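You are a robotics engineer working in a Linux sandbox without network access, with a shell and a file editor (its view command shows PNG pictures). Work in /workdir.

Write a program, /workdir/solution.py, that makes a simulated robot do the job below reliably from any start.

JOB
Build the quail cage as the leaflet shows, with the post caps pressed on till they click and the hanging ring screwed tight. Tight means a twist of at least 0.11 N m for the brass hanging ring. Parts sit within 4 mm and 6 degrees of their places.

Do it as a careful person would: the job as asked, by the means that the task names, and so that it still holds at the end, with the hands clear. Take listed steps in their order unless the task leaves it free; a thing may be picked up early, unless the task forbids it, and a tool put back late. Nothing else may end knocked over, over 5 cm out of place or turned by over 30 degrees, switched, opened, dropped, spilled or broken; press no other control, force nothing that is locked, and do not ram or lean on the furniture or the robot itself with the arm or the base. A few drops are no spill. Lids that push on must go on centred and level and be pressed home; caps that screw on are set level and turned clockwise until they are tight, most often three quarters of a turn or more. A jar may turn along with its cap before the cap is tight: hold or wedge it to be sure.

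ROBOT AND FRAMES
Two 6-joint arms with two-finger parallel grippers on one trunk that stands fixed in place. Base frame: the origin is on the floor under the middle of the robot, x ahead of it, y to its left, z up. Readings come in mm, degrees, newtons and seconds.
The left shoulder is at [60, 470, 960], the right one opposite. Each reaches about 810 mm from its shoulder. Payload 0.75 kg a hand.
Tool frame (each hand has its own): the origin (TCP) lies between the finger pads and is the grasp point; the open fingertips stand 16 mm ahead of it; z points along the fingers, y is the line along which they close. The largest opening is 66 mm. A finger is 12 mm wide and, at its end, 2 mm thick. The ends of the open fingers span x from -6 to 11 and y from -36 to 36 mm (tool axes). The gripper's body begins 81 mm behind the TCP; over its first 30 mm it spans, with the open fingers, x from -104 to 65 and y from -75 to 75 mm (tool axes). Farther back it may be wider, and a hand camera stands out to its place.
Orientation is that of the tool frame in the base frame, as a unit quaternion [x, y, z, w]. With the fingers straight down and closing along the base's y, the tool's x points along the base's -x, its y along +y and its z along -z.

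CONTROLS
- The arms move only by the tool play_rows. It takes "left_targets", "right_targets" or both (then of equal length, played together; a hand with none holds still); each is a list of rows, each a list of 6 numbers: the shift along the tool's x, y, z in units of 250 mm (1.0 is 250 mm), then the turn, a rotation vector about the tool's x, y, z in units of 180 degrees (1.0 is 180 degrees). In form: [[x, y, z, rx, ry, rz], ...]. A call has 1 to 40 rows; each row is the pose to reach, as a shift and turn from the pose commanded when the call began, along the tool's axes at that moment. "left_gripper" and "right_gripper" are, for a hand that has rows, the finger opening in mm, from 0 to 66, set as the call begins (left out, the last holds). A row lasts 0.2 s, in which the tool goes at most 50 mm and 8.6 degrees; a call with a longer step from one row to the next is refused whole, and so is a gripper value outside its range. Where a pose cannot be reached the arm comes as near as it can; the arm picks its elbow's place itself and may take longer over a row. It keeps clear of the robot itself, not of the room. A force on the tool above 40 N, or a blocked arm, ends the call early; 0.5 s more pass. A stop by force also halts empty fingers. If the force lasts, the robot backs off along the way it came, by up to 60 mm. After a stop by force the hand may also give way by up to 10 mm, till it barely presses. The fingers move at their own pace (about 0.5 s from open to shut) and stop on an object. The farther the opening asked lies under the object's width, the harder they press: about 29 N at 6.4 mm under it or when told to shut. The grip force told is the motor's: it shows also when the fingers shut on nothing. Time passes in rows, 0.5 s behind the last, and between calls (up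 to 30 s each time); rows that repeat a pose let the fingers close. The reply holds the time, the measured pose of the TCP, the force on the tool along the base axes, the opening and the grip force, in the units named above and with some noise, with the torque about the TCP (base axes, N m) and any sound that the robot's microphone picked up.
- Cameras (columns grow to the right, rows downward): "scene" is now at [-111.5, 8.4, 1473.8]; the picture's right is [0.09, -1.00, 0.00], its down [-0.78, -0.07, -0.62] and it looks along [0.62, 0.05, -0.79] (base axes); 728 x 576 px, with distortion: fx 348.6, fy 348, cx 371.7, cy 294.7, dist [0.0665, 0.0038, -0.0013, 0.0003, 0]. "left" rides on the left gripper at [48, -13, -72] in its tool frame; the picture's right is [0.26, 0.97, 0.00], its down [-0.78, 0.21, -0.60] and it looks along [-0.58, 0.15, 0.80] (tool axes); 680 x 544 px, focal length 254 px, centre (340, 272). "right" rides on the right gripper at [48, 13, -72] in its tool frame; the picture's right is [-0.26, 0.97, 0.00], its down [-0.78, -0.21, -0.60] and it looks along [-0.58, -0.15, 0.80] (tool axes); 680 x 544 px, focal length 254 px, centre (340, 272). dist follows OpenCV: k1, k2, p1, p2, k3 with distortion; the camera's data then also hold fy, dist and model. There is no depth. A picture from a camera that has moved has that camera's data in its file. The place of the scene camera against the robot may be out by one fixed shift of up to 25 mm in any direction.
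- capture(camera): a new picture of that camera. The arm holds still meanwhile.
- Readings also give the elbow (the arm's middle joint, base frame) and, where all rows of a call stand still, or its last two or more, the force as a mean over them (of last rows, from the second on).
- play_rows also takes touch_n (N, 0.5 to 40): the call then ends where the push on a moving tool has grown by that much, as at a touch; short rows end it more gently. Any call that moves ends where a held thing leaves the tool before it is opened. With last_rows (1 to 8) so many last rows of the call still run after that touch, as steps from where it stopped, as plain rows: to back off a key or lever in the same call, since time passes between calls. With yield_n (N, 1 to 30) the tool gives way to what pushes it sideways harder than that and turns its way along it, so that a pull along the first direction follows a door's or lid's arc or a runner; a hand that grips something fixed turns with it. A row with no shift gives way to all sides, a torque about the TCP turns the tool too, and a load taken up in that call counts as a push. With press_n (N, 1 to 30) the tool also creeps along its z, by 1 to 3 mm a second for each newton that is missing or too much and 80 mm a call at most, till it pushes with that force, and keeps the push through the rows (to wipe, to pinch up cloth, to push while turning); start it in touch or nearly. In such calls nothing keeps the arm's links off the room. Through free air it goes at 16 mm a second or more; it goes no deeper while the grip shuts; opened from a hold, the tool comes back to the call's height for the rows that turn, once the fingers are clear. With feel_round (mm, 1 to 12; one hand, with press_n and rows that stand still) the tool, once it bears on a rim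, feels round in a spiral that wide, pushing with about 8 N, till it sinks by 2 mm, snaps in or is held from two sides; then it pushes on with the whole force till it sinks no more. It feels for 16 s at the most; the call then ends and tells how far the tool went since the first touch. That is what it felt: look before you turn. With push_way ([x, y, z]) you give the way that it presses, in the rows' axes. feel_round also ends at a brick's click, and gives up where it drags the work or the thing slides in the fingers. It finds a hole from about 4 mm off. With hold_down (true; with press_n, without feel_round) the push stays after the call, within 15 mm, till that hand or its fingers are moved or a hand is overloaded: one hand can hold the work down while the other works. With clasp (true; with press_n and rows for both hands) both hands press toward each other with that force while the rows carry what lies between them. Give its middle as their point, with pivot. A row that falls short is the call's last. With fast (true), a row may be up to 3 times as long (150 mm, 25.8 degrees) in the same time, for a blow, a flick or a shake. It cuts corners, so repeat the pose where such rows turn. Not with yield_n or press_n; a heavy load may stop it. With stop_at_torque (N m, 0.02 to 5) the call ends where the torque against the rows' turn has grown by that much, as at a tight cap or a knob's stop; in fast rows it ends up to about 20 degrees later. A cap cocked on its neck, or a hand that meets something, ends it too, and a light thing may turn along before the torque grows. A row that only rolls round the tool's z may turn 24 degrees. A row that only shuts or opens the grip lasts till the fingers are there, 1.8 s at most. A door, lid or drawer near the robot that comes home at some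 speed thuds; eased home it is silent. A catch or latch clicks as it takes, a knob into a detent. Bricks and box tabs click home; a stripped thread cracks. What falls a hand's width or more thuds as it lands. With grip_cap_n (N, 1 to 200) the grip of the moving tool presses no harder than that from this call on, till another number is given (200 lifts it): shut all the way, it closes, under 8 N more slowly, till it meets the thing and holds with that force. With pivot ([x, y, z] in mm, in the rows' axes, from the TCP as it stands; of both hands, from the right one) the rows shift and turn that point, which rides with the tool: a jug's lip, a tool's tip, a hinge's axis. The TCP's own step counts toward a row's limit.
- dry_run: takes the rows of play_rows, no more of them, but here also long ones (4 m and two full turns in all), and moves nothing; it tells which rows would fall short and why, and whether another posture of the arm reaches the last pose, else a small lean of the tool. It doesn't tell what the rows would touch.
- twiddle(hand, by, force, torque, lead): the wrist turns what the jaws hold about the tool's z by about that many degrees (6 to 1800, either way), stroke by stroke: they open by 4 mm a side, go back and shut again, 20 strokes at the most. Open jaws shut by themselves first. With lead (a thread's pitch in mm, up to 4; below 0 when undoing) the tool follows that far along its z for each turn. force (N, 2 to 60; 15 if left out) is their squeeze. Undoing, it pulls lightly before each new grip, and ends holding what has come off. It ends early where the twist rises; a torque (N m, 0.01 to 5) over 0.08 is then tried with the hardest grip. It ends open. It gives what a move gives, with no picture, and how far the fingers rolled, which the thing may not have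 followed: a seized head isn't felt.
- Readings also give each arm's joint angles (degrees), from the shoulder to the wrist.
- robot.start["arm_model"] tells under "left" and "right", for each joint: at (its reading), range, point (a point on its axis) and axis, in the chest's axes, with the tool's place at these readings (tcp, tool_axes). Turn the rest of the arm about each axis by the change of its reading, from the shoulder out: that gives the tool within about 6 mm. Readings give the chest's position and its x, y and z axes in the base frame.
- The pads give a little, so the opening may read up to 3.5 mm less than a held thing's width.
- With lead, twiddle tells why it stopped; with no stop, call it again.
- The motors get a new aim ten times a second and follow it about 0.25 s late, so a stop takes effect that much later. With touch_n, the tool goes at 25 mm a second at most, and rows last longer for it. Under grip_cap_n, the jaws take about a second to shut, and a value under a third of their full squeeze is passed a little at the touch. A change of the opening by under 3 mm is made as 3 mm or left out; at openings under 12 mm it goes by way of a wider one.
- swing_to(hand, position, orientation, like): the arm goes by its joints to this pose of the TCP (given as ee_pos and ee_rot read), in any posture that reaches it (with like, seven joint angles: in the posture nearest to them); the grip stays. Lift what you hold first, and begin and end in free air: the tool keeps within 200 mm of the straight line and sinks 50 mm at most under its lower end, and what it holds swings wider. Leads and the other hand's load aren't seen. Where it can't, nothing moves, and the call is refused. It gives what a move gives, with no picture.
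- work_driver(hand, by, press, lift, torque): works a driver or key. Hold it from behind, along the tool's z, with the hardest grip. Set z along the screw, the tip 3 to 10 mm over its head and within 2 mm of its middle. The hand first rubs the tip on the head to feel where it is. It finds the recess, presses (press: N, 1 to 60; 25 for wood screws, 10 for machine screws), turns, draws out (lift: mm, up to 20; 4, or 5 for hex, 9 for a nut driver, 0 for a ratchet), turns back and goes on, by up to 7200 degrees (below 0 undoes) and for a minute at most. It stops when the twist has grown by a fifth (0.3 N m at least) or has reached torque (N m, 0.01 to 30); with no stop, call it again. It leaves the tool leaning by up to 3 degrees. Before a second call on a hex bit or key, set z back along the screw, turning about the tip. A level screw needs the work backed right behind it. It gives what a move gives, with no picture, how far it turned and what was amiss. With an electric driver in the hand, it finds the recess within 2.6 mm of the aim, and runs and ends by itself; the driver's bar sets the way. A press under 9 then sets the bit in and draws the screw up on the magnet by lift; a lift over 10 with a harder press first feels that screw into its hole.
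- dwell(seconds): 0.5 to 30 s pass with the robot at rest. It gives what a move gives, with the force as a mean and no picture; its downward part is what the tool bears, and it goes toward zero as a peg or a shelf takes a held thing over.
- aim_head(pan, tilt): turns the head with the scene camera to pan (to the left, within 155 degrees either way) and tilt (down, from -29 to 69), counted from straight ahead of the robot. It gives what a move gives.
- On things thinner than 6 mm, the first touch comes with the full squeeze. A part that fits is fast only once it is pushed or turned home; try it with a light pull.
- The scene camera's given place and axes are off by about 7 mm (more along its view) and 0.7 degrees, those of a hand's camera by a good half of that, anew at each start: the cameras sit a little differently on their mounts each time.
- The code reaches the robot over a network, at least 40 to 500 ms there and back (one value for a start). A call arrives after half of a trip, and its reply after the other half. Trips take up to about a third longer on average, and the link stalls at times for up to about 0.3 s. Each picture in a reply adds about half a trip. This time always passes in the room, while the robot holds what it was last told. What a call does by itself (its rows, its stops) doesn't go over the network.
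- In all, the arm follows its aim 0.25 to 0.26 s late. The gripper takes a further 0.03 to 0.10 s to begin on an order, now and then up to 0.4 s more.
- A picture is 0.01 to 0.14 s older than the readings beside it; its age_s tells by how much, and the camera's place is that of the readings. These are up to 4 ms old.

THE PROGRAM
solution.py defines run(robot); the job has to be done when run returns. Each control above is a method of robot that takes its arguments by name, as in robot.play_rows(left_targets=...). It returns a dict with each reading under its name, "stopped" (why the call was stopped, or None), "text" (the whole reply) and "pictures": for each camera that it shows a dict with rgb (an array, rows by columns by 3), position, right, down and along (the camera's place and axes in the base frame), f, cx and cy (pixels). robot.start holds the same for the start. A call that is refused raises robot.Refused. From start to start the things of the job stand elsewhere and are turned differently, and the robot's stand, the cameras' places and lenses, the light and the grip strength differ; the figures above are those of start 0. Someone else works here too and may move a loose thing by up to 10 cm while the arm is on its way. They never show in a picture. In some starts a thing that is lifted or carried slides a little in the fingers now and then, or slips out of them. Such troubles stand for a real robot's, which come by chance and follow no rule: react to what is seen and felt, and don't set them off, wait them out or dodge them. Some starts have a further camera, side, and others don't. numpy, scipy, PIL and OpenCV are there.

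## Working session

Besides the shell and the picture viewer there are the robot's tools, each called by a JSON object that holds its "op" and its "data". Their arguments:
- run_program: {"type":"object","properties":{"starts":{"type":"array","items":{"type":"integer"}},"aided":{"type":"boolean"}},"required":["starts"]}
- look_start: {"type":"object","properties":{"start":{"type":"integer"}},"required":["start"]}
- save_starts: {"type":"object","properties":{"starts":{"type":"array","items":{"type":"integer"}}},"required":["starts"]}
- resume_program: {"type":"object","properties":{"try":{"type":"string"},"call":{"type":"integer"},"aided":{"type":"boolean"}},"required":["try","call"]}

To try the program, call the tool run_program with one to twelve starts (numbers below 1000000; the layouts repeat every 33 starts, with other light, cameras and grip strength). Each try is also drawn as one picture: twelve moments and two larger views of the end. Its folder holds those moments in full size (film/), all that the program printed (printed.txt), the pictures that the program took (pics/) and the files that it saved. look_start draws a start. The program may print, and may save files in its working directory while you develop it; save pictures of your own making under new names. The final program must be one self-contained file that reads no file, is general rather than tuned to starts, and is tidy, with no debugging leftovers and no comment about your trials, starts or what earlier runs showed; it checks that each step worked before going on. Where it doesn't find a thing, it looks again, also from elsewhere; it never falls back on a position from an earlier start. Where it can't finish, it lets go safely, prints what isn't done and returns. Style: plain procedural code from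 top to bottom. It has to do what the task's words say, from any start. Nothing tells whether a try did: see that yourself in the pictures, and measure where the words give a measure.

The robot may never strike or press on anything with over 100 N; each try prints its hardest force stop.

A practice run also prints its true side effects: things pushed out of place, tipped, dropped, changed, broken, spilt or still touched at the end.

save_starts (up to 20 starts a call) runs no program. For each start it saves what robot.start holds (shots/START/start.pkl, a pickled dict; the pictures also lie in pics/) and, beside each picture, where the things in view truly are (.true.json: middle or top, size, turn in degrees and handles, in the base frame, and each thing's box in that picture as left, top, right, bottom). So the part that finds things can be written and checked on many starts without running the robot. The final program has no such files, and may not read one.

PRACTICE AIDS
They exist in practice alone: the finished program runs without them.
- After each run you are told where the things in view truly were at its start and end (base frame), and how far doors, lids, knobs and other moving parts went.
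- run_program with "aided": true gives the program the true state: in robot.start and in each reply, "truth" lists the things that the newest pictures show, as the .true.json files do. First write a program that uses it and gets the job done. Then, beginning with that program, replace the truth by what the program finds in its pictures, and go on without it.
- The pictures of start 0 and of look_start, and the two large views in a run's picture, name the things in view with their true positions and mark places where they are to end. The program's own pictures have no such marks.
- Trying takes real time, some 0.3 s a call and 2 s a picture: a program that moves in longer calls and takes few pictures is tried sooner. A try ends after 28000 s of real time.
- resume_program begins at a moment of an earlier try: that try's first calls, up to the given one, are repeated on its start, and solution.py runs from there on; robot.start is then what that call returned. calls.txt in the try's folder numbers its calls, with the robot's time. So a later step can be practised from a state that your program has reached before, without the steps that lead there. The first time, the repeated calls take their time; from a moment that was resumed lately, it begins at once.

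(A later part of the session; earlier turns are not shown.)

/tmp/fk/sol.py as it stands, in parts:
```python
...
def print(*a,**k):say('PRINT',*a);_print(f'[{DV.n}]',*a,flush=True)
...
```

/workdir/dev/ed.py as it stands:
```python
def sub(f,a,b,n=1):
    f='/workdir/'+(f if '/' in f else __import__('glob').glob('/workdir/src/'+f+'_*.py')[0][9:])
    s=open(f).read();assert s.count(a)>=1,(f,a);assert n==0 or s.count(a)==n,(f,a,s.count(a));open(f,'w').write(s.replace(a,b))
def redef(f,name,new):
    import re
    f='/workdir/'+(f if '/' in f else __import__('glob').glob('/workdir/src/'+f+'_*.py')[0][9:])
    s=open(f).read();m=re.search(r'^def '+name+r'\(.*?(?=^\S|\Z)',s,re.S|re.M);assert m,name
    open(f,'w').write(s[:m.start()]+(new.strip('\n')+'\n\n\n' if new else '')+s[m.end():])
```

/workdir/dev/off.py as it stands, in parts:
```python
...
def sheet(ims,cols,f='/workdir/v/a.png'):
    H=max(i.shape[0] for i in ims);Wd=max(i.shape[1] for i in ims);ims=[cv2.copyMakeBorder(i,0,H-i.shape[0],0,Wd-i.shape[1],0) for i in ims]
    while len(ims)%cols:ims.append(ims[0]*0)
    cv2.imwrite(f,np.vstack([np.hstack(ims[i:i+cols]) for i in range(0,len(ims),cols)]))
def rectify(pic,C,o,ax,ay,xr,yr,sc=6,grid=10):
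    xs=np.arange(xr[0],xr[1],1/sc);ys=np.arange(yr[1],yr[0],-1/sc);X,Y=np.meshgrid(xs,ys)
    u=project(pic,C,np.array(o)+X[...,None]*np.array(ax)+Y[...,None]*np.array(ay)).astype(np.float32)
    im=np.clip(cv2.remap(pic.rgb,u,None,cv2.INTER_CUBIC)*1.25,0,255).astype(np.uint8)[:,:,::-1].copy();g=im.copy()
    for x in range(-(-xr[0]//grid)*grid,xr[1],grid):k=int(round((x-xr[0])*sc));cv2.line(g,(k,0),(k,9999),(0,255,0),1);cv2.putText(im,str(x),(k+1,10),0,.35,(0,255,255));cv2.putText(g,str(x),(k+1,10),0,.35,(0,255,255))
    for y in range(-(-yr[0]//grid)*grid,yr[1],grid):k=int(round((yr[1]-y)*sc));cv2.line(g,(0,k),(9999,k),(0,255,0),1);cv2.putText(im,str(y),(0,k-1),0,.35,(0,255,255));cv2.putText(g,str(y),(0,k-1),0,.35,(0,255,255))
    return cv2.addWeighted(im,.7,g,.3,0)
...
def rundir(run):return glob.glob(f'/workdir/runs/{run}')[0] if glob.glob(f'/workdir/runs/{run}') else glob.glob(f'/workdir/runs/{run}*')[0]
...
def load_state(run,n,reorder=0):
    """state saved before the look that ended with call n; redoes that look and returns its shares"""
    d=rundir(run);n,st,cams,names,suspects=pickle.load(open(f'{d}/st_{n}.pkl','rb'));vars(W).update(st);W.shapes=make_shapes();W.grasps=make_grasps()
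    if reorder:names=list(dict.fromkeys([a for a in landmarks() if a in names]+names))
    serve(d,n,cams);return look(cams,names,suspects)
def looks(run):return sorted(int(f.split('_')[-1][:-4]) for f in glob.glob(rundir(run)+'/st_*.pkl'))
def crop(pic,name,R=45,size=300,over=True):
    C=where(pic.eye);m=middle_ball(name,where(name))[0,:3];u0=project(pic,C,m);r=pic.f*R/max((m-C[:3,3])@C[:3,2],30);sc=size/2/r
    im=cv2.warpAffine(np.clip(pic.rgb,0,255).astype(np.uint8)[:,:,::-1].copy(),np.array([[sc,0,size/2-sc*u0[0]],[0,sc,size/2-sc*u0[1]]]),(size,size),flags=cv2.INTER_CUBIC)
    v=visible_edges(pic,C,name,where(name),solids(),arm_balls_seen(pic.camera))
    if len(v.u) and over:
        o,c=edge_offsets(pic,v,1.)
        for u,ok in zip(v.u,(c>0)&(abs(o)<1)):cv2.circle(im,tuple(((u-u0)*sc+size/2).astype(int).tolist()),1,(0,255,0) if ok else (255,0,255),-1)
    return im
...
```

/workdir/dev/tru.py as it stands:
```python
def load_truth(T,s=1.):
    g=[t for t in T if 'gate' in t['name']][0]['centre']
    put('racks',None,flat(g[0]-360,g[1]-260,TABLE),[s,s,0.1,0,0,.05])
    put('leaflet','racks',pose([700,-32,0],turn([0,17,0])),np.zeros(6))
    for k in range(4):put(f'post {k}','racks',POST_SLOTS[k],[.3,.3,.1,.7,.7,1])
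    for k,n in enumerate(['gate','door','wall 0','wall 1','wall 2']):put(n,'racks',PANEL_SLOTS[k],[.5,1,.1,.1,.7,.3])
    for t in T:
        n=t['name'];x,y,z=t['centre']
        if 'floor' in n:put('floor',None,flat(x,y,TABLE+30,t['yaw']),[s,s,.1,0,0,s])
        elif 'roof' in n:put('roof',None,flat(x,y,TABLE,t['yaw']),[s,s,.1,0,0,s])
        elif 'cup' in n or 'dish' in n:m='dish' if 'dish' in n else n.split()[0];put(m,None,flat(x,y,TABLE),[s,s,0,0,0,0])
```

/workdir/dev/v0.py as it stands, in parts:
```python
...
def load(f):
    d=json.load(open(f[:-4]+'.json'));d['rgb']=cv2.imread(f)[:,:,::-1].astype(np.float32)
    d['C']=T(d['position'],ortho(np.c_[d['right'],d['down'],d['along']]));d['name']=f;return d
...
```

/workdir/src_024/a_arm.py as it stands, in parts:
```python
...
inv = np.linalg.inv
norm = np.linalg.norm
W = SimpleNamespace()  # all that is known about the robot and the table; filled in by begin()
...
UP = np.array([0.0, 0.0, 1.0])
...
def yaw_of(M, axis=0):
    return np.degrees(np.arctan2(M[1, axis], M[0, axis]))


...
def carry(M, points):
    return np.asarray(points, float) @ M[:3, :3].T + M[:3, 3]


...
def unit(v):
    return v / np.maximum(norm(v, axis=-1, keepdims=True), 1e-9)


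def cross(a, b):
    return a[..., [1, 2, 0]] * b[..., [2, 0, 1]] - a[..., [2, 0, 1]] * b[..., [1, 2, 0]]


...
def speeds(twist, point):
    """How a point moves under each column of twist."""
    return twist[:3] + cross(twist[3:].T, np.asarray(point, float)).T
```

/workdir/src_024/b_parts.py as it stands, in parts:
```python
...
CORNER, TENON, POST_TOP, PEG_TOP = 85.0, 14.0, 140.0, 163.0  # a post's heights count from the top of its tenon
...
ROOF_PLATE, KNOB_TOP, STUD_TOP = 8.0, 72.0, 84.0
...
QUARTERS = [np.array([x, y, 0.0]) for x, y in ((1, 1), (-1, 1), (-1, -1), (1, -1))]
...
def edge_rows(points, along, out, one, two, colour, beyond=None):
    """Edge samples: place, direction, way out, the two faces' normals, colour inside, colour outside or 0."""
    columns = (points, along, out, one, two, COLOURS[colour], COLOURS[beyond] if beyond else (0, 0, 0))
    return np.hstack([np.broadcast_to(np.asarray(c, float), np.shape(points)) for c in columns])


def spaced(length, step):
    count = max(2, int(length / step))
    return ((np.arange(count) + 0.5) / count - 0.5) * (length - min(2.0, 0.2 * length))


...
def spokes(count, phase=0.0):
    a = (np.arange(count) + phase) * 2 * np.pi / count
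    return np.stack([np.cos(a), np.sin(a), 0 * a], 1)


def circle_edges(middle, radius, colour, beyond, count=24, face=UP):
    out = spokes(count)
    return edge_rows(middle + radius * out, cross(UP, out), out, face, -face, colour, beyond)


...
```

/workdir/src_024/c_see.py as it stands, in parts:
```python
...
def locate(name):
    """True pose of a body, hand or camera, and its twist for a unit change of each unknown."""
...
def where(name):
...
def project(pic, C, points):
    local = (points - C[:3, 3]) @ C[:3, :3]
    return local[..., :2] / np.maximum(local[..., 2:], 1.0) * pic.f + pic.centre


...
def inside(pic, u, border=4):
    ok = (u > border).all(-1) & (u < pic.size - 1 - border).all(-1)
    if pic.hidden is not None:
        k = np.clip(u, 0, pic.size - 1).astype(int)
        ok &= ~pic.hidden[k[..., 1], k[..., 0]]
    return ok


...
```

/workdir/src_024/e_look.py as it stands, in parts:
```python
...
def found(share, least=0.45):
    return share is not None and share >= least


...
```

```bash
cd /workdir && sed -n '/^def search/,/^def edge_offsets/p' src/c_see.py; sed -n '/^def loosen/,/^def belief/p' src/c_see.py; cat > /tmp/t8.py <<'E'
exec(open('dev/off.py').read())
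import sys
def sd(n):
    M,J=locate(n);S=speeds(J-locate('racks')[1],M[:3,3]);Jr=(J-locate('racks')[1])[3:]
    return np.sqrt(np.diag(S@W.P@S.T)).round(1),np.sqrt(np.diag(Jr@W.P@Jr.T)).round(2)
of,os_=fit,search
def fit(pic,name,least=.45,aligned=False):
    a=where('floor').copy();p=carry(where('post 0'),[0,0,150]);r=of(pic,name,least,aligned);b=where('floor')
    if r is not None:print('  fit',pic.camera,name,round(r,2),'floor d',(b-a)[:3,3].round(1),round(yaw_of(b),2),'peg',carry(where('post 0'),[0,0,150]).round(1),sd('floor'))
    return r
def search(pic,view,J,least=0):
    r=os_(pic,view,J,least) if least else os_(pic,view,J);print('  search',pic.camera,len(view.u),least,(J@r).round(2));return r
load_state(sys.argv[1],int(sys.argv[2]))
E
python3 /tmp/t8.py 024_start92 778 | head -40
```

```text
def search(pic, view, J, least_sway=1.2):
    """Draws changes of the unknowns from their spread and narrows them down to the one that fits best."""
    view = thinned(view, 120)
    values, vectors = np.linalg.eigh(J @ W.P @ J.T)
    keep = values > 1e-12
    root = vectors[:, keep] * np.sqrt(values[keep])
    motion = view.motion @ root
    sway = np.sqrt((motion ** 2).sum((1, 2)).mean())
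    if sway < least_sway:
        return np.zeros(len(W.x))
    guesses = W.dice.normal(size=(int(np.clip(12 * sway ** 2, 150, 2500)), keep.sum())) * 1.3
    guesses[0] = 0
    jitter = np.linalg.cholesky(inv(np.einsum("nik,nil->kl", motion, motion) / len(motion) + 4 * np.eye(keep.sum())))
    for blur in [b for b in (4, 4, 2, 2, 1, 1) if b <= max(min(sway / 2, norm(view.u.std(0)) / 5), 1)]:
        u = view.u + (guesses @ motion.reshape(-1, keep.sum()).T).reshape(len(guesses), -1, 2)
        merit = edge_scores(pic, view, u, blur).mean(1) - 0.006 * (guesses ** 2).sum(1)
        best = guesses[np.argsort(-merit)[:12]]
        steps = 0.7 * blur * W.dice.normal(size=(360, keep.sum())) @ jitter.T
        guesses = np.vstack([guesses[:1], best, np.repeat(best, 30, 0) + steps])
    return W.P @ J.T @ (vectors[:, keep] / np.sqrt(values[keep])) @ best[0]


def edge_offsets(pic, view, window):
def loosen(name, spread):
    block = W.bodies[name].block
    W.P[block, block] += np.diag(np.square(spread))


def shift(name, local, spread):
    """Notes that a body has moved to about this pose on its parent."""
    W.bodies[name].local, W.x[W.bodies[name].block] = local, 0
    loosen(name, spread)


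def belief():
  search right 62 5.0 [0. 0. 0. 0. 0. 0.]
  search right 62 0 [ 6.9   2.67 -0.4   0.   -0.   -0.  ]
  fit right racks 0.98 floor d [ 0. -0.  0.] 2.08 peg [418.4 183.1 912.6] (array([0.7, 0.6, 0. ]), array([0., 0., 0.]))
  search left 221 5.0 [0. 0. 0. 0. 0. 0.]
  search left 285 1.2 [ 4.89 -3.62 -0.21 -0.   -0.    0.  ]
  search left 40 0 [ 1.27 -7.34  1.28 -0.01 -0.   -0.  ]
  fit left racks 0.72 floor d [-0.  0. -0.] 2.16 peg [418.7 183.  912.6] (array([0.7, 0.6, 0. ]), array([0., 0., 0.]))
  search left 33 0 [-21.85  27.51   5.03   0.03   0.02  -0.02]
  fit left post 0 0.67 floor d [-0.  -0.1 -0. ] 2.11 peg [422.1 179.4 912.5] (array([0.7, 0.4, 0. ]), array([0., 0., 0.]))
  search left 21 0 [ 0.32 -1.19  0.19 -0.   -0.   -0.  ]
  fit left post 1 0.57 floor d [-0.  0. -0.] 2.12 peg [422.1 179.4 912.5] (array([0.5, 0.4, 0. ]), array([0., 0., 0.]))
  search left 75 0 [-0.83  1.37  0.44 -0.    0.   -0.  ]
  fit left roof 0.78 floor d [-0.1  0.3 -0. ] 2.03 peg [422.7 179.1 912.5] (array([0.4, 0.3, 0. ]), array([0., 0., 0.]))
  search left 48 0 [0. 0. 0. 0. 0. 0.]
  fit left floor 0.38 floor d [0. 0. 0.] 2.03 peg [422.7 179.1 912.5] (array([0.4, 0.3, 0. ]), array([0., 0., 0.]))
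  search right 62 5.0 [0. 0. 0. 0. 0. 0.]
  search right 62 0 [ 5.74  1.2  -0.13  0.   -0.   -0.  ]
  fit right racks 0.98 floor d [ 0. -0.  0.] 2.03 peg [418.8 183.  912.6] (array([2.1, 2.1, 0.2]), array([0.  , 0.  , 0.05]))
  search left 219 5.0 [0. 0. 0. 0. 0. 0.]
  search left 281 1.2 [ 8.08 -4.75 -1.24 -0.   -0.01  0.01]
  search left 40 0 [ 0.52 -6.21  1.44 -0.01 -0.   -0.  ]
  fit left racks 0.75 floor d [-0.  0. -0.] 2.49 peg [418.3 183.5 912.7] (array([2.1, 2.1, 0.2]), array([0.  , 0.  , 0.05]))
  search left 33 0 [ 24.72 -19.17  -8.88  -0.02  -0.03   0.  ]
  fit left post 0 0.79 floor d [-0.7 -1.2  0. ] 5.43 peg [413.3 185.8 912.8] (array([2. , 0.9, 0.2]), array([0.  , 0.  , 0.01]))
  search left 12 0 [ 1.44  4.04 -1.36  0.01 -0.    0.  ]
  fit left post 1 0.0 floor d [0. 0. 0.] 5.43 peg [413.3 185.8 912.8] (array([2. , 0.9, 0.2]), array([0.  , 0.  , 0.01]))
  search left 68 0 [-1.24  8.74 -0.44  0.   -0.   -0.02]
  fit left roof 0.51 floor d [ 0.3  1.4 -0. ] 4.0 peg [416.9 185.2 912.6] (array([0.6, 0.5, 0.2]), array([0.  , 0.  , 0.01]))
  search left 48 0 [0. 0. 0. 0. 0. 0.]
  fit left floor 0.79 floor d [-0.3  1.6  0. ] 2.39 peg [418.5 185.  912.9] (array([0.5, 0.3, 0.2]), array([0., 0., 0.]))
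  search right 62 5.0 [0. 0. 0. 0. 0. 0.]
  search right 62 0 [ 9.12 -0.38 -0.86 -0.   -0.01 -0.  ]
  fit right racks 0.98 floor d [ 0. -0.  0.] 2.03 peg [418.8 183.  912.6] (array([2.1, 2.1, 0.2]), array([0.  , 0.  , 0.05]))
  search left 222 5.0 [0. 0. 0. 0. 0. 0.]
  search left 284 1.2 [ 6.33 -4.38 -0.78 -0.   -0.01  0.  ]
  search left 40 0 [ 1.29 -5.01  1.02 -0.   -0.   -0.  ]
  fit left racks 0.72 floor d [-0.  0. -0.] 2.11 peg [418.9 183.5 912.6] (array([2.1, 2.1, 0.2]), array([0.  , 0.  , 0.05]))
  search left 32 0 [-25.28  17.2    9.72   0.03   0.04   0.01]
  fit left post 0 0.78 floor d [ 1.   2.2 -0. ] -0.3 peg [426.2 178.8 912.8] (array([2. , 1.1, 0.2]), array([0.  , 0.  , 0.01]))
  search left 14 0 [-10.88 -13.24   7.3   -0.02   0.02   0.01]
```

```bash
cd /workdir && cat src/b_parts.py; sed -n '/^def visible_edges/,/^def joint_view/p' src/c_see.py
```

```text
# ---------------------------------------------------------------- shapes of the parts

TABLE = 733.0
COLOURS = dict(table=(120, 130, 145), walnut=(108, 75, 58), beech=(165, 138, 102),
               rack=(125, 104, 78), brass=(160, 122, 42), wire=(185, 165, 100), red=(145, 52, 55), teal=(48, 108, 120),
               crimson=(120, 52, 68), yellow=(175, 152, 62), blue=(100, 120, 195), white=(190, 197, 208),
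               sand=(185, 165, 135), grit=(138, 140, 148), seed=(140, 108, 45),
               hole=(45, 32, 25), paper=(175, 180, 190), metal=(55, 57, 68))
FLOOR, WELL_DEPTH = 30.0, 14.0
WELLS = {"dish": (0.0, 34.0, 28.6), "blue": (36.0, -40.0, 21.6), "yellow": (-36.0, -40.0, 21.6)}  # x, y, radius
CUP_RADIUS = {"dish": 28.0, "blue": 21.0, "yellow": 21.0}
CORNER, TENON, POST_TOP, PEG_TOP = 85.0, 14.0, 140.0, 163.0  # a post's heights count from the top of its tenon
GROOVE = 6.7
PANEL_HEIGHT = {"wall": 139.0, "gate": 46.0, "door": 92.0}
ROOF_PLATE, KNOB_TOP, STUD_TOP = 8.0, 72.0, 84.0
CAP_OUTLINE = [(9.7, 0), (9.7, 13), (10.8, 16.5), (9.3, 22), (0.8, 31.5)]  # radius, height
BARREL, EYE_MIDDLE, EYE, WIRE = (11.8, 14.5), 31.3, 14.0, 2.6
QUARTERS = [np.array([x, y, 0.0]) for x, y in ((1, 1), (-1, 1), (-1, -1), (1, -1))]
POSTS, CAPS = [f"post {k}" for k in range(4)], [f"cap {k}" for k in range(4)]
PANELS = ["gate", "door", "wall 0", "wall 1", "wall 2"]
SMALL = [*WELLS, "ring", *CAPS]
PARTS = ["floor", "roof", *POSTS, *PANELS, *SMALL]
POST_SLOTS = [flat(395 + 65 * k, -180, 20) for k in range(4)]  # on the racks, whose frame lies on the table
PANEL_SLOTS = [flat(360 + 60 * k, 260, 6, 90) for k in range(5)]


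def edge_rows(points, along, out, one, two, colour, beyond=None):
    """Edge samples: place, direction, way out, the two faces' normals, colour inside, colour outside or 0."""
    columns = (points, along, out, one, two, COLOURS[colour], COLOURS[beyond] if beyond else (0, 0, 0))
    return np.hstack([np.broadcast_to(np.asarray(c, float), np.shape(points)) for c in columns])


def spaced(length, step):
    count = max(2, int(length / step))
    return ((np.arange(count) + 0.5) / count - 0.5) * (length - min(2.0, 0.2 * length))


def box_edges(middle, size, colour, step=6.0):
    rows, axes = [], np.eye(3)
    for k in range(3):
        for a, b, _ in QUARTERS:
            one, two = a * axes[k - 1], b * axes[k - 2]
            points = middle + (one + two) * size / 2 + spaced(size[k], step)[:, None] * axes[k]
            rows.append(edge_rows(points, axes[k], one + two, one, two, colour))
    return np.vstack(rows)


def spokes(count, phase=0.0):
    a = (np.arange(count) + phase) * 2 * np.pi / count
    return np.stack([np.cos(a), np.sin(a), 0 * a], 1)


def circle_edges(middle, radius, colour, beyond, count=24, face=UP):
    out = spokes(count)
    return edge_rows(middle + radius * out, cross(UP, out), out, face, -face, colour, beyond)


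def lathe_edges(outline, colour, step=2.5):
    """Edges of a turned body whose outline is given as (radius, height) from the bottom up."""
    outline = np.array([(0, outline[0][1]), *outline, (0, outline[-1][1])], float)
    slopes = unit(np.diff(outline, axis=0))
    rows, out = [], spokes(48)
    for k in range(1, len(outline) - 1):
        rim = spokes(int(np.clip(3 * outline[k, 0], 6, 48)))
        one, two = (dz * rim - dr * UP for dr, dz in slopes[k - 1:k + 1])
        rows.append(edge_rows(outline[k, 0] * rim + outline[k, 1] * UP, cross(UP, rim), one + two, one, two, colour))
    for k in range(1, len(outline) - 2):
        dr, dz = slopes[k]
        one, two = (dz * spokes(48, phase) - dr * UP for phase in (-0.5, 0.5))
        for t in spaced(norm(outline[k + 1] - outline[k]), step):
            r, z = (outline[k] + outline[k + 1]) / 2 + t * slopes[k]
            rows.append(edge_rows(r * out + z * UP, dr * out + dz * UP, one + two, one, two, colour))
    return np.vstack(rows)


def eye_edges():
    rows, across = [], np.array([0.0, 1.0, 0.0])
    for out in spokes(28)[:, [0, 2, 1]]:
        if out[2] > -0.8:
            normal, one, two = (spokes(16, phase)[:, :2] @ [out, across] for phase in (0, -0.5, 0.5))
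            rows.append(edge_rows(EYE_MIDDLE * UP + EYE * out + WIRE * normal, cross(out, across), normal, one, two,
                                  "wire"))
    return np.vstack(rows)


def post_edges():
    """The corners of a post, its ends beside the grooves, and the lips of the grooves."""
    rows, heights = [], np.arange(2.0, POST_TOP, 5)[:, None] * UP
    for out in spokes(4):
        side, ribs = cross(UP, out), np.array([-9.5, -7.5, -5.5, 5.5, 7.5, 9.5])[:, None]
        rows.append(edge_rows(11 * (out + side) + heights, UP, out + side, out, side, "walnut"))
        rows.append(edge_rows(11 * out + ribs * side, side, out - UP, out, -UP, "walnut"))
        rows.append(edge_rows(11 * out + ribs[[0, 1, 4, 5]] * side + POST_TOP * UP, side, out + UP, out, UP, "walnut"))
        rows += [edge_rows(11 * out + GROOVE / 2 * lip + heights[1:-3:2], UP, lip, out, -out, "hole", "walnut")
                 for lip in (side, -side)]
    return np.vstack(rows)


def shape(boxes=(), lathes=(), marks=(), plain=(), drums=(), hollow=()):
    """A shape from boxes (middle, size, colour), turned bodies (outline, colour) and further edges. Of plain
    boxes and drums no edges are looked for, and hollow boxes can be seen through. The shape's solids are
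    rows of middle, half size, roundness, opacity and colour; its hull is a cloud of points on its outside.
    When it has tipped over, it is told by the outline of its first drum."""
    solids = [[*m, *np.divide(s, 2), 0, opaque, *COLOURS[c]]
              for some, opaque in ((boxes, 1), (plain, 1), (hollow, 0)) for m, s, c in some]
    for outline, colour in [*lathes, *drums]:
        radius, low, high = max(r for r, _ in outline), outline[0][1], outline[-1][1]
        solids.append([0, 0, (low + high) / 2, radius, radius, (high - low) / 2, 1, 1, *COLOURS[colour]])
    rows = [box_edges(np.array(m, float), np.array(s, float), c) for m, s, c in boxes]
    rows += [lathe_edges(*body) for body in lathes] + list(marks)
    unseen = [box_edges(np.array(m, float), np.array(s, float), c) for m, s, c in plain]
    hull = np.vstack(rows + unseen + [lathe_edges(*body) for body in drums])[:, :3]
    edges = np.vstack(rows + [np.zeros((0, 21))])
    tipped = np.vstack([lathe_edges(*drums[0]), edges[edges[:, 18:].any(1)]]) if drums else edges
    return SimpleNamespace(solids=np.array(solids), edges=edges, tipped=tipped, hull=hull)


def make_shapes():
    shapes = {}
    marks = [circle_edges([x, y, 0], r, "hole", "walnut") for x, y, r in WELLS.values()]
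    for corner in QUARTERS:
        for out in spokes(4):
            points = CORNER * corner + 7.1 * out + spaced(12, 3.5)[:, None] * cross(UP, out)
            marks.append(edge_rows(points, cross(UP, out), out, UP, -UP, "hole", "walnut"))
    shapes["floor"] = shape([((0, 0, -FLOOR / 2), (210, 210, FLOOR), "walnut")], marks=marks)
    for name, colour, filling in (("dish", "white", "sand"), ("blue", "blue", "grit"), ("yellow", "yellow", "seed")):
        r = CUP_RADIUS[name]
        rim = [circle_edges(32 * UP, r - 0.4, colour, None, 48), circle_edges(32 * UP, r - 3, filling, colour, 36),
               circle_edges(0 * UP, r - 0.6, colour, "table", 60, -UP)]
        collar = [(r + 2, WELL_DEPTH), (r + 2, WELL_DEPTH + 2)]  # hides the edge of the well
        shapes[name] = shape(drums=[([(r, 0), (r, 31.5)], colour), (collar, colour)], marks=rim)
    shapes["post"] = shape(lathes=[([(4.8, POST_TOP), (4.8, PEG_TOP - 3.5), (2.5, PEG_TOP)], "beech")],
                           marks=[post_edges()], plain=[((0, 0, POST_TOP / 2), (22, 22, POST_TOP), "walnut"),
                                                        ((0, 0, -TENON / 2), (13, 13, TENON), "walnut")])
    for name, colour in (("wall", "beech"), ("gate", "red"), ("door", "teal")):
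        h = PANEL_HEIGHT[name]
        shapes[name] = shape([((0, 0, z), (156, 6, 12), colour) for z in (6, h - 6)]
                             + [((x, 0, h / 2), (12, 6, h - 24), colour) for x in (-72, 72)],
                             plain=[((0, 0, h / 2), (132, 3, h - 24), "beech")])
    shapes["roof"] = shape([((0, 0, ROOF_PLATE / 2), (200, 200, ROOF_PLATE), "walnut")],
                           [([(12.5, 48), (12.5, KNOB_TOP)], "walnut"), ([(2.7, KNOB_TOP), (2.7, STUD_TOP)], "brass")],
                           [circle_edges(CORNER * c + ROOF_PLATE * UP, 5.5, "hole", "walnut", 12) for c in QUARTERS],
                           drums=[([(r, ROOF_PLATE), (r, z)], "crimson") for r, z in ((67, 22), (54, 36), (36, 47))])
    shapes["cap"] = shape(lathes=[(CAP_OUTLINE, "brass")], marks=[circle_edges(UP, 4.9, "hole", "brass", 16, -UP)])
    shapes["ring"] = shape(lathes=[([(BARREL[0], 0), BARREL], "brass")], marks=[eye_edges()],
                           hollow=[((0, 0, EYE_MIDDLE), (2 * (EYE + WIRE), 2 * WIRE, 2 * (EYE + WIRE)), "brass")])
    blocks = [((slot[0, 3] + x, 260 + y, 20), (6, 18, 28), "rack") for slot in PANEL_SLOTS for x in (-7, 7)
              for y in (-70, 70)]
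    shapes["racks"] = shape([((492.5, -180, 10), (255, 40, 20), "rack")]
                            + [((480, 260 + y, 3), (300, 18, 6), "rack") for y in (-70, 70)], plain=blocks)
    shapes["leaflet"] = shape(plain=[((10, 0, 142), (20, 430, 284), "paper")])
    shapes["trunk"] = shape(plain=[((0, 0, 790), (370, 1200, 100), "metal")]
                            + [((40, y, 870), (200, 170, 140), "metal") for y in (-470, 470)])
    return shapes


def visible_edges(pic, C, name, M, world, balls):
    """Those edges of a body at the pose M that should show in the picture, with their colour contrast."""
    own, eye = W.shapes[kind(name)], C[:3, 3]
    edges = own.edges if M[2, 2] > 0.7 else own.tipped
    sight = carry(inv(M), eye) - edges[:, :3]
    edges = edges[(sight * edges[:, 9:12]).sum(1) * (sight * edges[:, 12:15]).sum(1) < 0]
    points = carry(M, edges[:, :3])
    keep = inside(pic, project(pic, C, points)) & ((points - eye) @ C[:3, 2] > 25)
    edges, points = edges[keep], points[keep]
    along, out = edges[:, 3:6] @ M[:3, :3].T, edges[:, 6:9] @ M[:3, :3].T
    distance, sight = norm(points - eye, axis=1), unit(points - eye)
    aside = unit(cross(along, sight))
    aside *= np.sign((aside * out).sum(1))[:, None]
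    painted = edges[:, 18:].any(1)
    nudge = np.where(painted, 0, 1.5 * distance / pic.f)[:, None] * aside
    reach, beyond = first_hits(eye, points + nudge, world, balls, name)
    beyond[painted] = edges[painted, 18:]
    step, shade = beyond - edges[:, 15:18], unit(beyond + edges[:, 15:18])
    weights = step - 0.7 * (step * shade).sum(1)[:, None] * shade
    contrast = (unit(weights) * step).sum(1)
    keep = (reach > distance - 1.5) & beyond.any(1) & (contrast > 12) & (norm(cross(along, sight), axis=1) > 0.15)
    keep &= ~painted | ((-sight @ M[:3, :3] * edges[:, 9:12]).sum(1) > 0.25)
    view = edge_view(pic, C, points[keep], along[keep], out[keep])
    view.weights, view.contrast = unit(weights[keep]), contrast[keep]
    return view


def finger_edges(pic):
    tool, half, rows = where(pic.camera), W.arm[pic.camera].opening / 2, []
    for start, end, out in np.array(FINGER_EDGES):
        for side in (-1, 1):
            points = start + np.linspace(0.2, 0.8, 10)[:, None] * (end - start) + [0, half, 0]
            rows.append(np.hstack([points, np.tile(np.r_[unit(end - start), out], (10, 1))]) * np.tile([1, side, 1], 3))
    rows = np.vstack(rows)
    view = edge_view(pic, where(pic.eye), carry(tool, rows[:, :3]), rows[:, 3:6] @ tool[:3, :3].T,
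                     rows[:, 6:] @ tool[:3, :3].T)
    view.weights, view.contrast = np.full((len(rows), 3), 3 ** -0.5), np.full(len(rows), 150.0)
    return view


# ---------------------------------------------------------------- fitting edges

def edge_scores(pic, view, u, blur):
    """How well (0 to 1) the picture shows the view's edges if they lie at the pixels u[guess, sample]."""
    if blur not in pic.slopes:
        soft = cv2.GaussianBlur(pic.rgb, (0, 0), blur) * (2.5 * np.hypot(blur, 1))
        pic.slopes[blur] = np.concatenate(np.gradient(soft, axis=(1, 0)), axis=2).reshape(-1, 6)
    k = np.clip(np.rint(u), 0, pic.size - 1).astype(np.int32)
    wanted = (view.normal[:, :, None] * (view.weights / view.contrast[:, None])[:, None]).reshape(-1, 6)
    strength = np.einsum("gnk,nk->gn", pic.slopes[blur][k[..., 1] * pic.size[0] + k[..., 0]], wanted.astype(np.float32))
    return np.clip(strength * 1.6, -0.2, 1)


def thinned(view, count):
    keep = np.unique(np.linspace(0, len(view.u) - 1, count).astype(int))
    return SimpleNamespace(**{key: value[keep] for key, value in vars(view).items()})


def joint_view(pic, C, names):
```

```bash
cd /workdir && cat > /tmp/t9.py <<'E'
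exec(open('dev/off.py').read())
# collect good views of the roof
V=[]
for run in ('024_start69','024_start70'):
    L=[l for l in open(rundir(run)+'/log.txt') if 'look' in l and 'roof=' in l]
    import re
    c=[(int(re.search(r'roof=(\d+)',l)[1]),int(l[1:].split()[0])) for l in L]
    c=[n for s,n in c if s>=85]
    for n in c[::max(1,len(c)//7)]:
        if n not in looks(run):continue
        load_state(run,n)
        for pic in W.pics:
            if found(W.shares[pic.camera].get('roof'),.8):
                C=inv(where('roof'))@where(pic.eye);V.append((SimpleNamespace(**{k:v for k,v in vars(pic).items() if k!='slopes'}),C,run,n));print(run,n,pic.camera,C[:3,3].round(),W.shares[pic.camera]['roof'])
pickle.dump(V,open('/tmp/roofviews.pkl','wb'))
E
time python3 /tmp/t9.py
```

```text
024_start69 10 right [-278.  206.  312.] 1.0
024_start69 634 right [-67.  49. 157.] 0.924812030075188
024_start69 636 right [-57.  49. 138.] 0.8677685950413223
024_start69 846 right [ 61. 102. 142.] 0.9333333333333333
024_start69 849 right [ 60. 103. 123.] 1.0
024_start69 861 right [ 43. 132. 129.] 0.8636363636363636
024_start69 912 left [-55.   3. 176.] 0.9245283018867925
024_start69 915 left [-54.   5. 176.] 0.8679245283018868
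024_start70 13 left [771. 587. 218.] 1.0
024_start70 17 left [298. 426. 278.] 1.0
024_start70 861 left [-47.  -3. 182.] 0.8703703703703703
024_start70 864 left [-50.  -1. 176.] 0.8936170212765957
real	0m18.683s
user	0m17.427s
sys	0m0.526s
```

```bash
cd /workdir && cat > /tmp/t10.py <<'E'
exec(open('dev/off.py').read())
V=pickle.load(open('/tmp/roofviews.pkl','rb'))
ims=[]
for k in (1,6):
    pic,C,_,_=V[k]
    ims.append(rectify(pic,C,[0,0,8],[1,0,0],[0,1,0],(-80,80),(-80,80),sc=4))
for k,az in ((4,157.5),(5,157.5),(4,135),(5,180)):
    pic,C,_,_=V[k];a=np.radians(az)
    ims.append(rectify(pic,C,[0,0,0],[np.cos(a),np.sin(a),0],[0,0,1],(-80,80),(0,80),sc=4))
cv2.imwrite('v/a.png',np.vstack([np.hstack(ims[:2]),np.hstack(ims[2:4]),np.hstack(ims[4:])]))
E
python3 /tmp/t10.py
```

```text
(no output)
```

View /workdir/v/a.png

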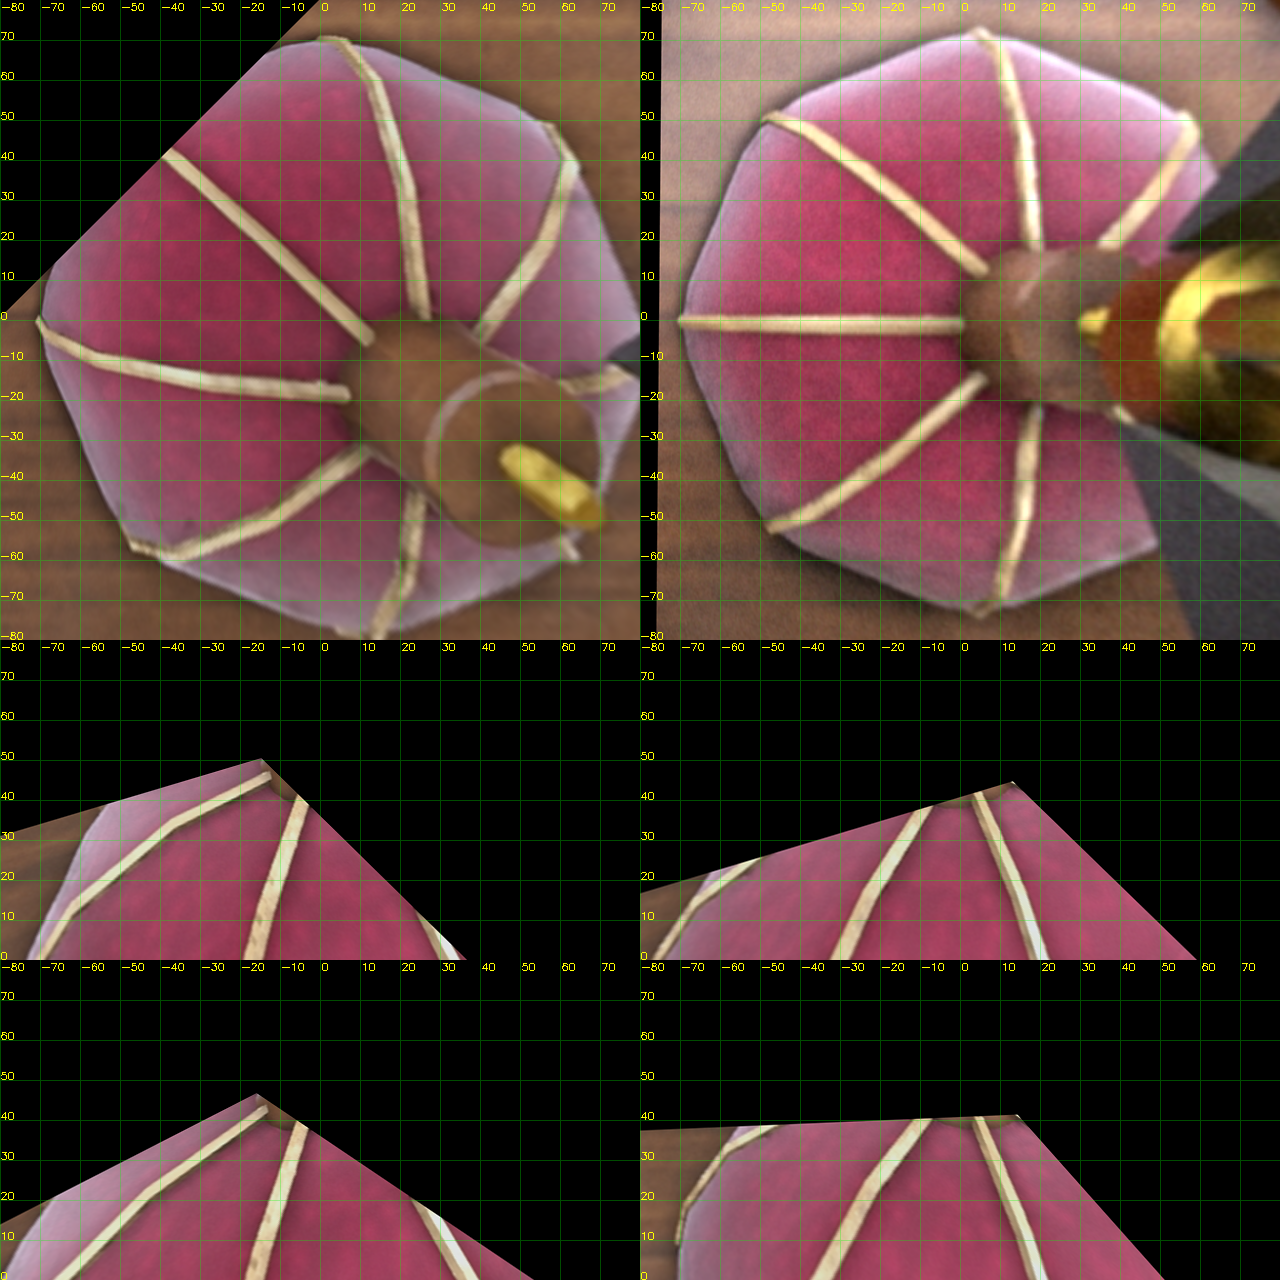

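```bash
cd /workdir && sed -n '/^def first_hits/,/^def edge_view/p' src/c_see.py; cat > /tmp/t11.py <<'E'
exec(open('dev/off.py').read())
from scipy.optimize import minimize
V=pickle.load(open('/tmp/roofviews.pkl','rb'))
V=[V[k] for k in (1,2,3,4,5,6,7,10,11)]
def G(pic,b):
    rgb=cv2.GaussianBlur(pic.rgb,(0,0),b);g=(rgb[...,1]-rgb[...,2]*.8)/(rgb.sum(2)/3+20);return np.clip(g,-.1,.3).astype(np.float32)
def pts(p):
    P=p.reshape(-1,2);t=np.linspace(.1,.9,8)[:,None];L=np.vstack([a+t*(b-a) for a,b in zip(P,P[1:])]);N=np.vstack([np.tile(unit(np.array([b[1]-a[1],a[0]-b[0]])),(8,1)) for a,b in zip(P,P[1:])])
    return np.vstack([L[:,:1]*o+L[:,1:]*UP for o in spokes(8)]),np.vstack([N[:,:1]*o+N[:,1:]*UP for o in spokes(8)])
p=np.array([70,9,62,26,40,42,17,48.])
for b in (4,2,1.3):
    Gs=[G(v[0],b) for v in V];X0,N0=pts(p);keep=[]
    for pic,C,_,_ in V:keep.append(inside(pic,project(pic,C,X0))&((unit(C[:3,3]-X0)*N0).sum(1)>.2))
    def cost(p):
        X,_=pts(p);return -sum(cv2.remap(g,project(v[0],v[1],X[k])[None].astype(np.float32),None,cv2.INTER_LINEAR).sum() for g,v,k in zip(Gs,V,keep))+.02*((p[1]-9)**2+(p[6]-17)**2)
    r=minimize(cost,p,method='Powell',options=dict(xtol=.01,maxfev=3000));p=r.x;print(b,p.reshape(-1,2).tolist(),r.fun)
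ims=[]
for pic,C,_,_ in [V[k] for k in (0,2,5,7)]:
    im=np.clip(pic.rgb,0,255).astype(np.uint8)[:,:,::-1].copy();im=cv2.resize(im,None,fx=2,fy=2);U=(project(pic,C,pts(p)[0])+.5)*2-.5
    for u in U:cv2.circle(im,tuple(np.rint(u).astype(int).tolist()),1,(255,0,0),-1)
    c=np.clip(np.median(U,0).astype(int),300,[1060,788]);ims.append(im[c[1]-300:c[1]+300,c[0]-300:c[0]+300])
sheet(ims,2)
E
python3 /tmp/t11.py
```

```text
def first_hits(eye, points, world, balls, skip=None):
    """Distance along each ray from the eye through a point to the first solid, and that solid's colour.
    The arms' balls are black. The round solids of the body skip are passed through."""
    rays = unit(points - eye)
    reach, colour = np.full(len(rays), np.inf), np.tile(np.array(COLOURS["table"], float), (len(rays), 1))
    towards = world.middle - eye
    miss = (towards ** 2).sum(1) - np.maximum(rays @ towards.T, 0) ** 2
    ray, k = np.nonzero((miss < (world.half ** 2).sum(1)) & world.opaque & ~(world.round & (world.owner == skip)))
    start = -np.einsum("ki,kij->kj", towards[k], world.axes[k])
    way = np.einsum("ki,kij->kj", rays[ray], world.axes[k]) + 1e-9
    ends = np.stack([(-world.half[k] - start) / way, (world.half[k] - start) / way])
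    enter, leave = ends.min(0), ends.max(0)
    a, b = (way[:, :2] ** 2).sum(1), (way * start)[:, :2].sum(1)
    root = np.sqrt(np.maximum(b * b - a * ((start[:, :2] ** 2).sum(1) - world.half[k, 0] ** 2), 0))
    enter = np.maximum(enter.max(1), np.where(world.round[k], (-b - root) / a, 0))
    leave = np.minimum(leave.min(1), np.where(world.round[k], (-b + root) / a, np.inf))
    order = np.nonzero(enter < leave)[0]
    order = order[np.argsort(-enter[order])]
    reach[ray[order]], colour[ray[order]] = enter[order], world.colour[k[order]]
    if len(balls):
        towards = balls[:, :3] - eye
        along = rays @ towards.T
        nearest = np.where((along > 0) & ((towards ** 2).sum(1) - along ** 2 < balls[:, 3] ** 2), along, np.inf).min(1)
        colour[nearest < reach] = 0
        reach = np.minimum(reach, nearest)
    return reach, colour


def inside(pic, u, border=4):
    ok = (u > border).all(-1) & (u < pic.size - 1 - border).all(-1)
    if pic.hidden is not None:
        k = np.clip(u, 0, pic.size - 1).astype(int)
        ok &= ~pic.hidden[k[..., 1], k[..., 0]]
    return ok


def edge_view(pic, C, points, along, out):
4 [[69.94197975784523, 12.613493224828021], [66.80441514190768, 27.779298808539185], [38.74902155942254, 43.99375409039599], [15.267094437886817, 48.96555917595335]] -221.27802200581183
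2 [[72.16015669725587, 8.932309096360173], [61.295779528332076, 31.163254651651044], [35.61160147227039, 44.73260459226019], [18.65857662254905, 48.124429412410734]] -222.1863306499099
1.3 [[70.45146080137147, 13.877070893849583], [58.867441332947706, 32.260302535445796], [36.60046823287279, 44.41883133101872], [18.581574686835747, 48.399699197643606]] -272.42912052207964
```

View /workdir/v/a.png

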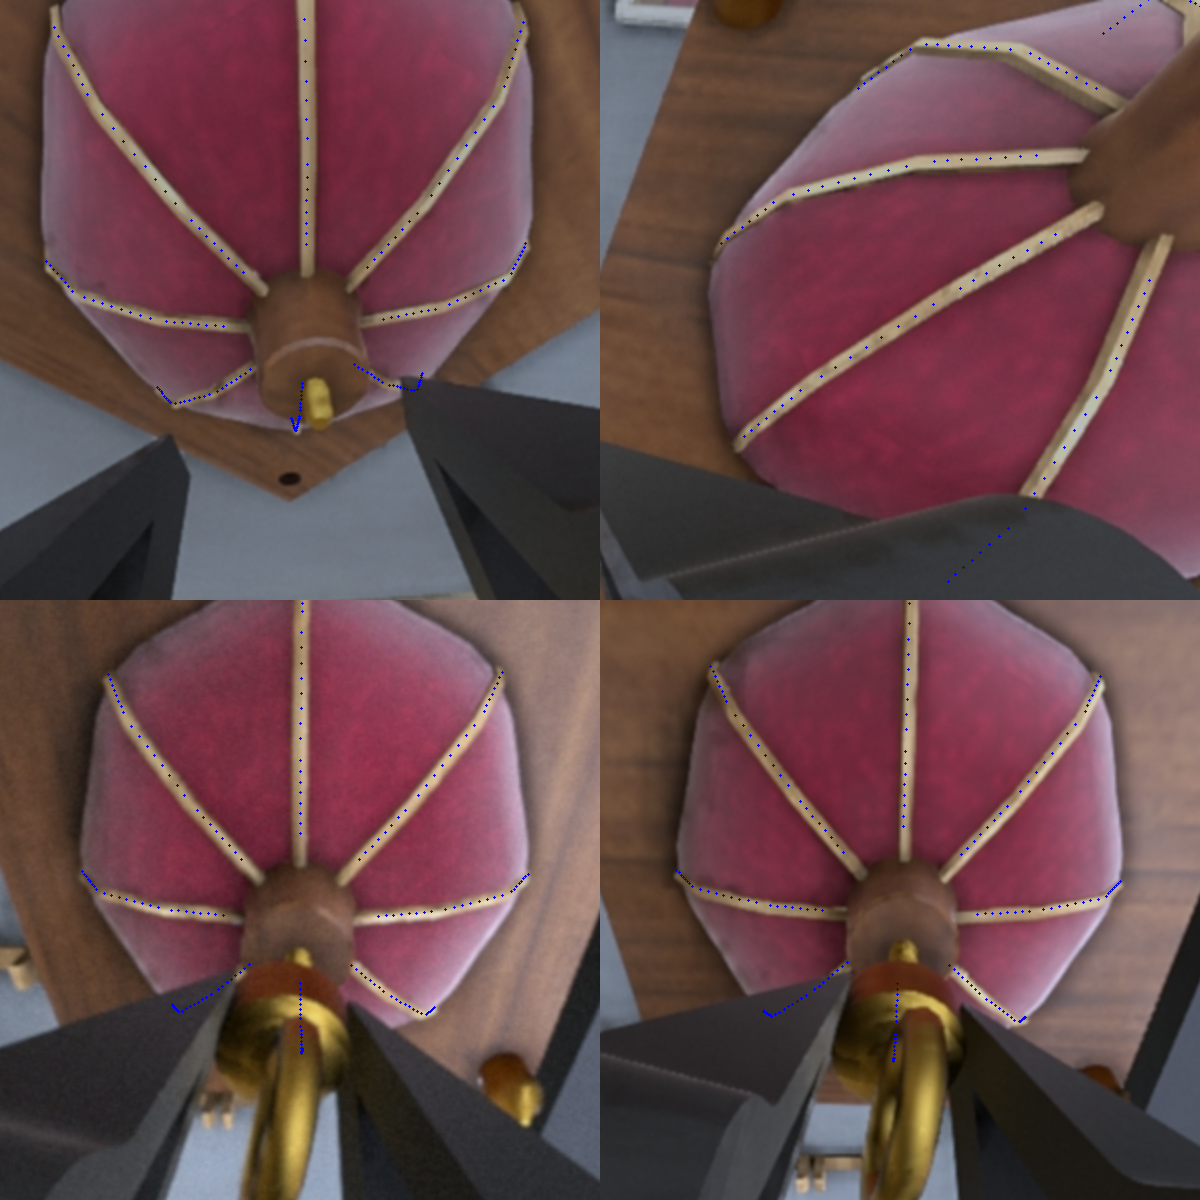

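```bash
cd /workdir && python3 - <<'E'
exec(open('dev/ed.py').read())
sub('b','''CAP_OUTLINE =''','''RIB = [(70.5, 13.9), (58.9, 32.3), (36.6, 44.4), (17.0, 48.7)]  # radius, height
CAP_OUTLINE =''')
sub('b','''def post_edges():''','''def rib_edges():
    """The long edges of the square ribs on the roof's dome."""
    rows = []
    for out in spokes(8):
        bends, across = [r * out + z * UP for r, z in RIB], cross(UP, out)
        for a, b in zip(bends, bends[1:]):
            along, top = unit(b - a), cross(across, unit(b - a))
            points = (a + b) / 2 + spaced(norm(b - a), 7)[:, None] * along
            for one, two in ((top, across), (top, -across), (across, -top), (-across, -top)):
                rows.append(edge_rows(points + 1.5 * (one + two), along, one + two, one, two, "beech", "crimson"))
    return np.vstack(rows)


def post_edges():''')
sub('b','''                           [circle_edges(CORNER * c + ROOF_PLATE * UP, 5.5, "hole", "walnut", 12) for c in QUARTERS],
''','''                           [circle_edges(hole, 5.5, "hole", "walnut", 12) for hole in HOLES] + [rib_edges()],
''')
sub('b','''POSTS, CAPS =''','''HOLES = CORNER * np.array(QUARTERS) + ROOF_PLATE * UP  # in the roof
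POSTS, CAPS =''')
E
cat > /tmp/t12.py <<'E'
exec(open('dev/off.py').read())
e=rib_edges();print(len(e),e[0,9:12])
ims=[]
for run,n in (('024_start69',634),('024_start69',846),('024_start70',861),('024_start92',773),('024_start92',778),('024_start92',792)):
    r=load_state(run,n);print(n,{c:{k:round(v,2) for k,v in s.items() if v is not None} for c,s in W.shares.items()},carry(where('roof'),[85,85,8]).round(1))
    ims.append(crop(W.pics[-1],'roof',110,500))
sheet(ims,3)
E
python3 /tmp/t12.py
```

```text
256 [ 0.85 -0.    0.53]
634 {'right': {'roof': np.float64(0.7)}} [ 616.3 -324.2  741.3]
846 {'left': {'post 1': np.float64(0.55), 'roof': np.float64(0.68), 'cap 1': np.float64(0.47)}, 'right': {'racks': np.float64(0.86), 'roof': np.float64(0.66), 'cap 1': np.float64(0.33)}} [251.4 129.2 911.2]
861 {'right': {'post 3': np.float64(0.61), 'roof': np.float64(0.56), 'ring': np.float64(0.55)}, 'left': {'racks': np.float64(0.52), 'roof': np.float64(0.79), 'ring': np.float64(0.33)}} [248.5 179.4 911.8]
773 {'left': {'post 0': np.float64(0.59), 'post 1': np.float64(0.66), 'post 3': np.float64(0.53), 'roof': np.float64(0.68), 'floor': np.float64(0.71), 'cap 0': np.float64(0.69)}, 'right': {'racks': np.float64(0.85), 'post 1': np.float64(0.25), 'roof': np.float64(0.59), 'floor': np.float64(0.77), 'cap 0': np.float64(0.54)}} [255.8   4.7 911.9]
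778 {'right': {'racks': np.float64(0.98)}, 'left': {'racks': np.float64(0.75), 'post 0': np.float64(0.73), 'roof': np.float64(0.63), 'floor': np.float64(0.79)}} [256.8   4.3 911.4]
792 {'right': {'racks': np.float64(0.8), 'post 1': np.float64(0.95), 'roof': np.float64(0.4), 'floor': np.float64(0.68), 'cap 0': np.float64(0.47)}, 'left': {'racks': np.float64(0.9), 'post 0': np.float64(0.97), 'post 1': np.float64(0.39), 'post 3': np.float64(0.75), 'roof': np.float64(0.56), 'floor': np.float64(0.08), 'cap 0': np.float64(0.02)}} [255.3   5.2 912. ]
```

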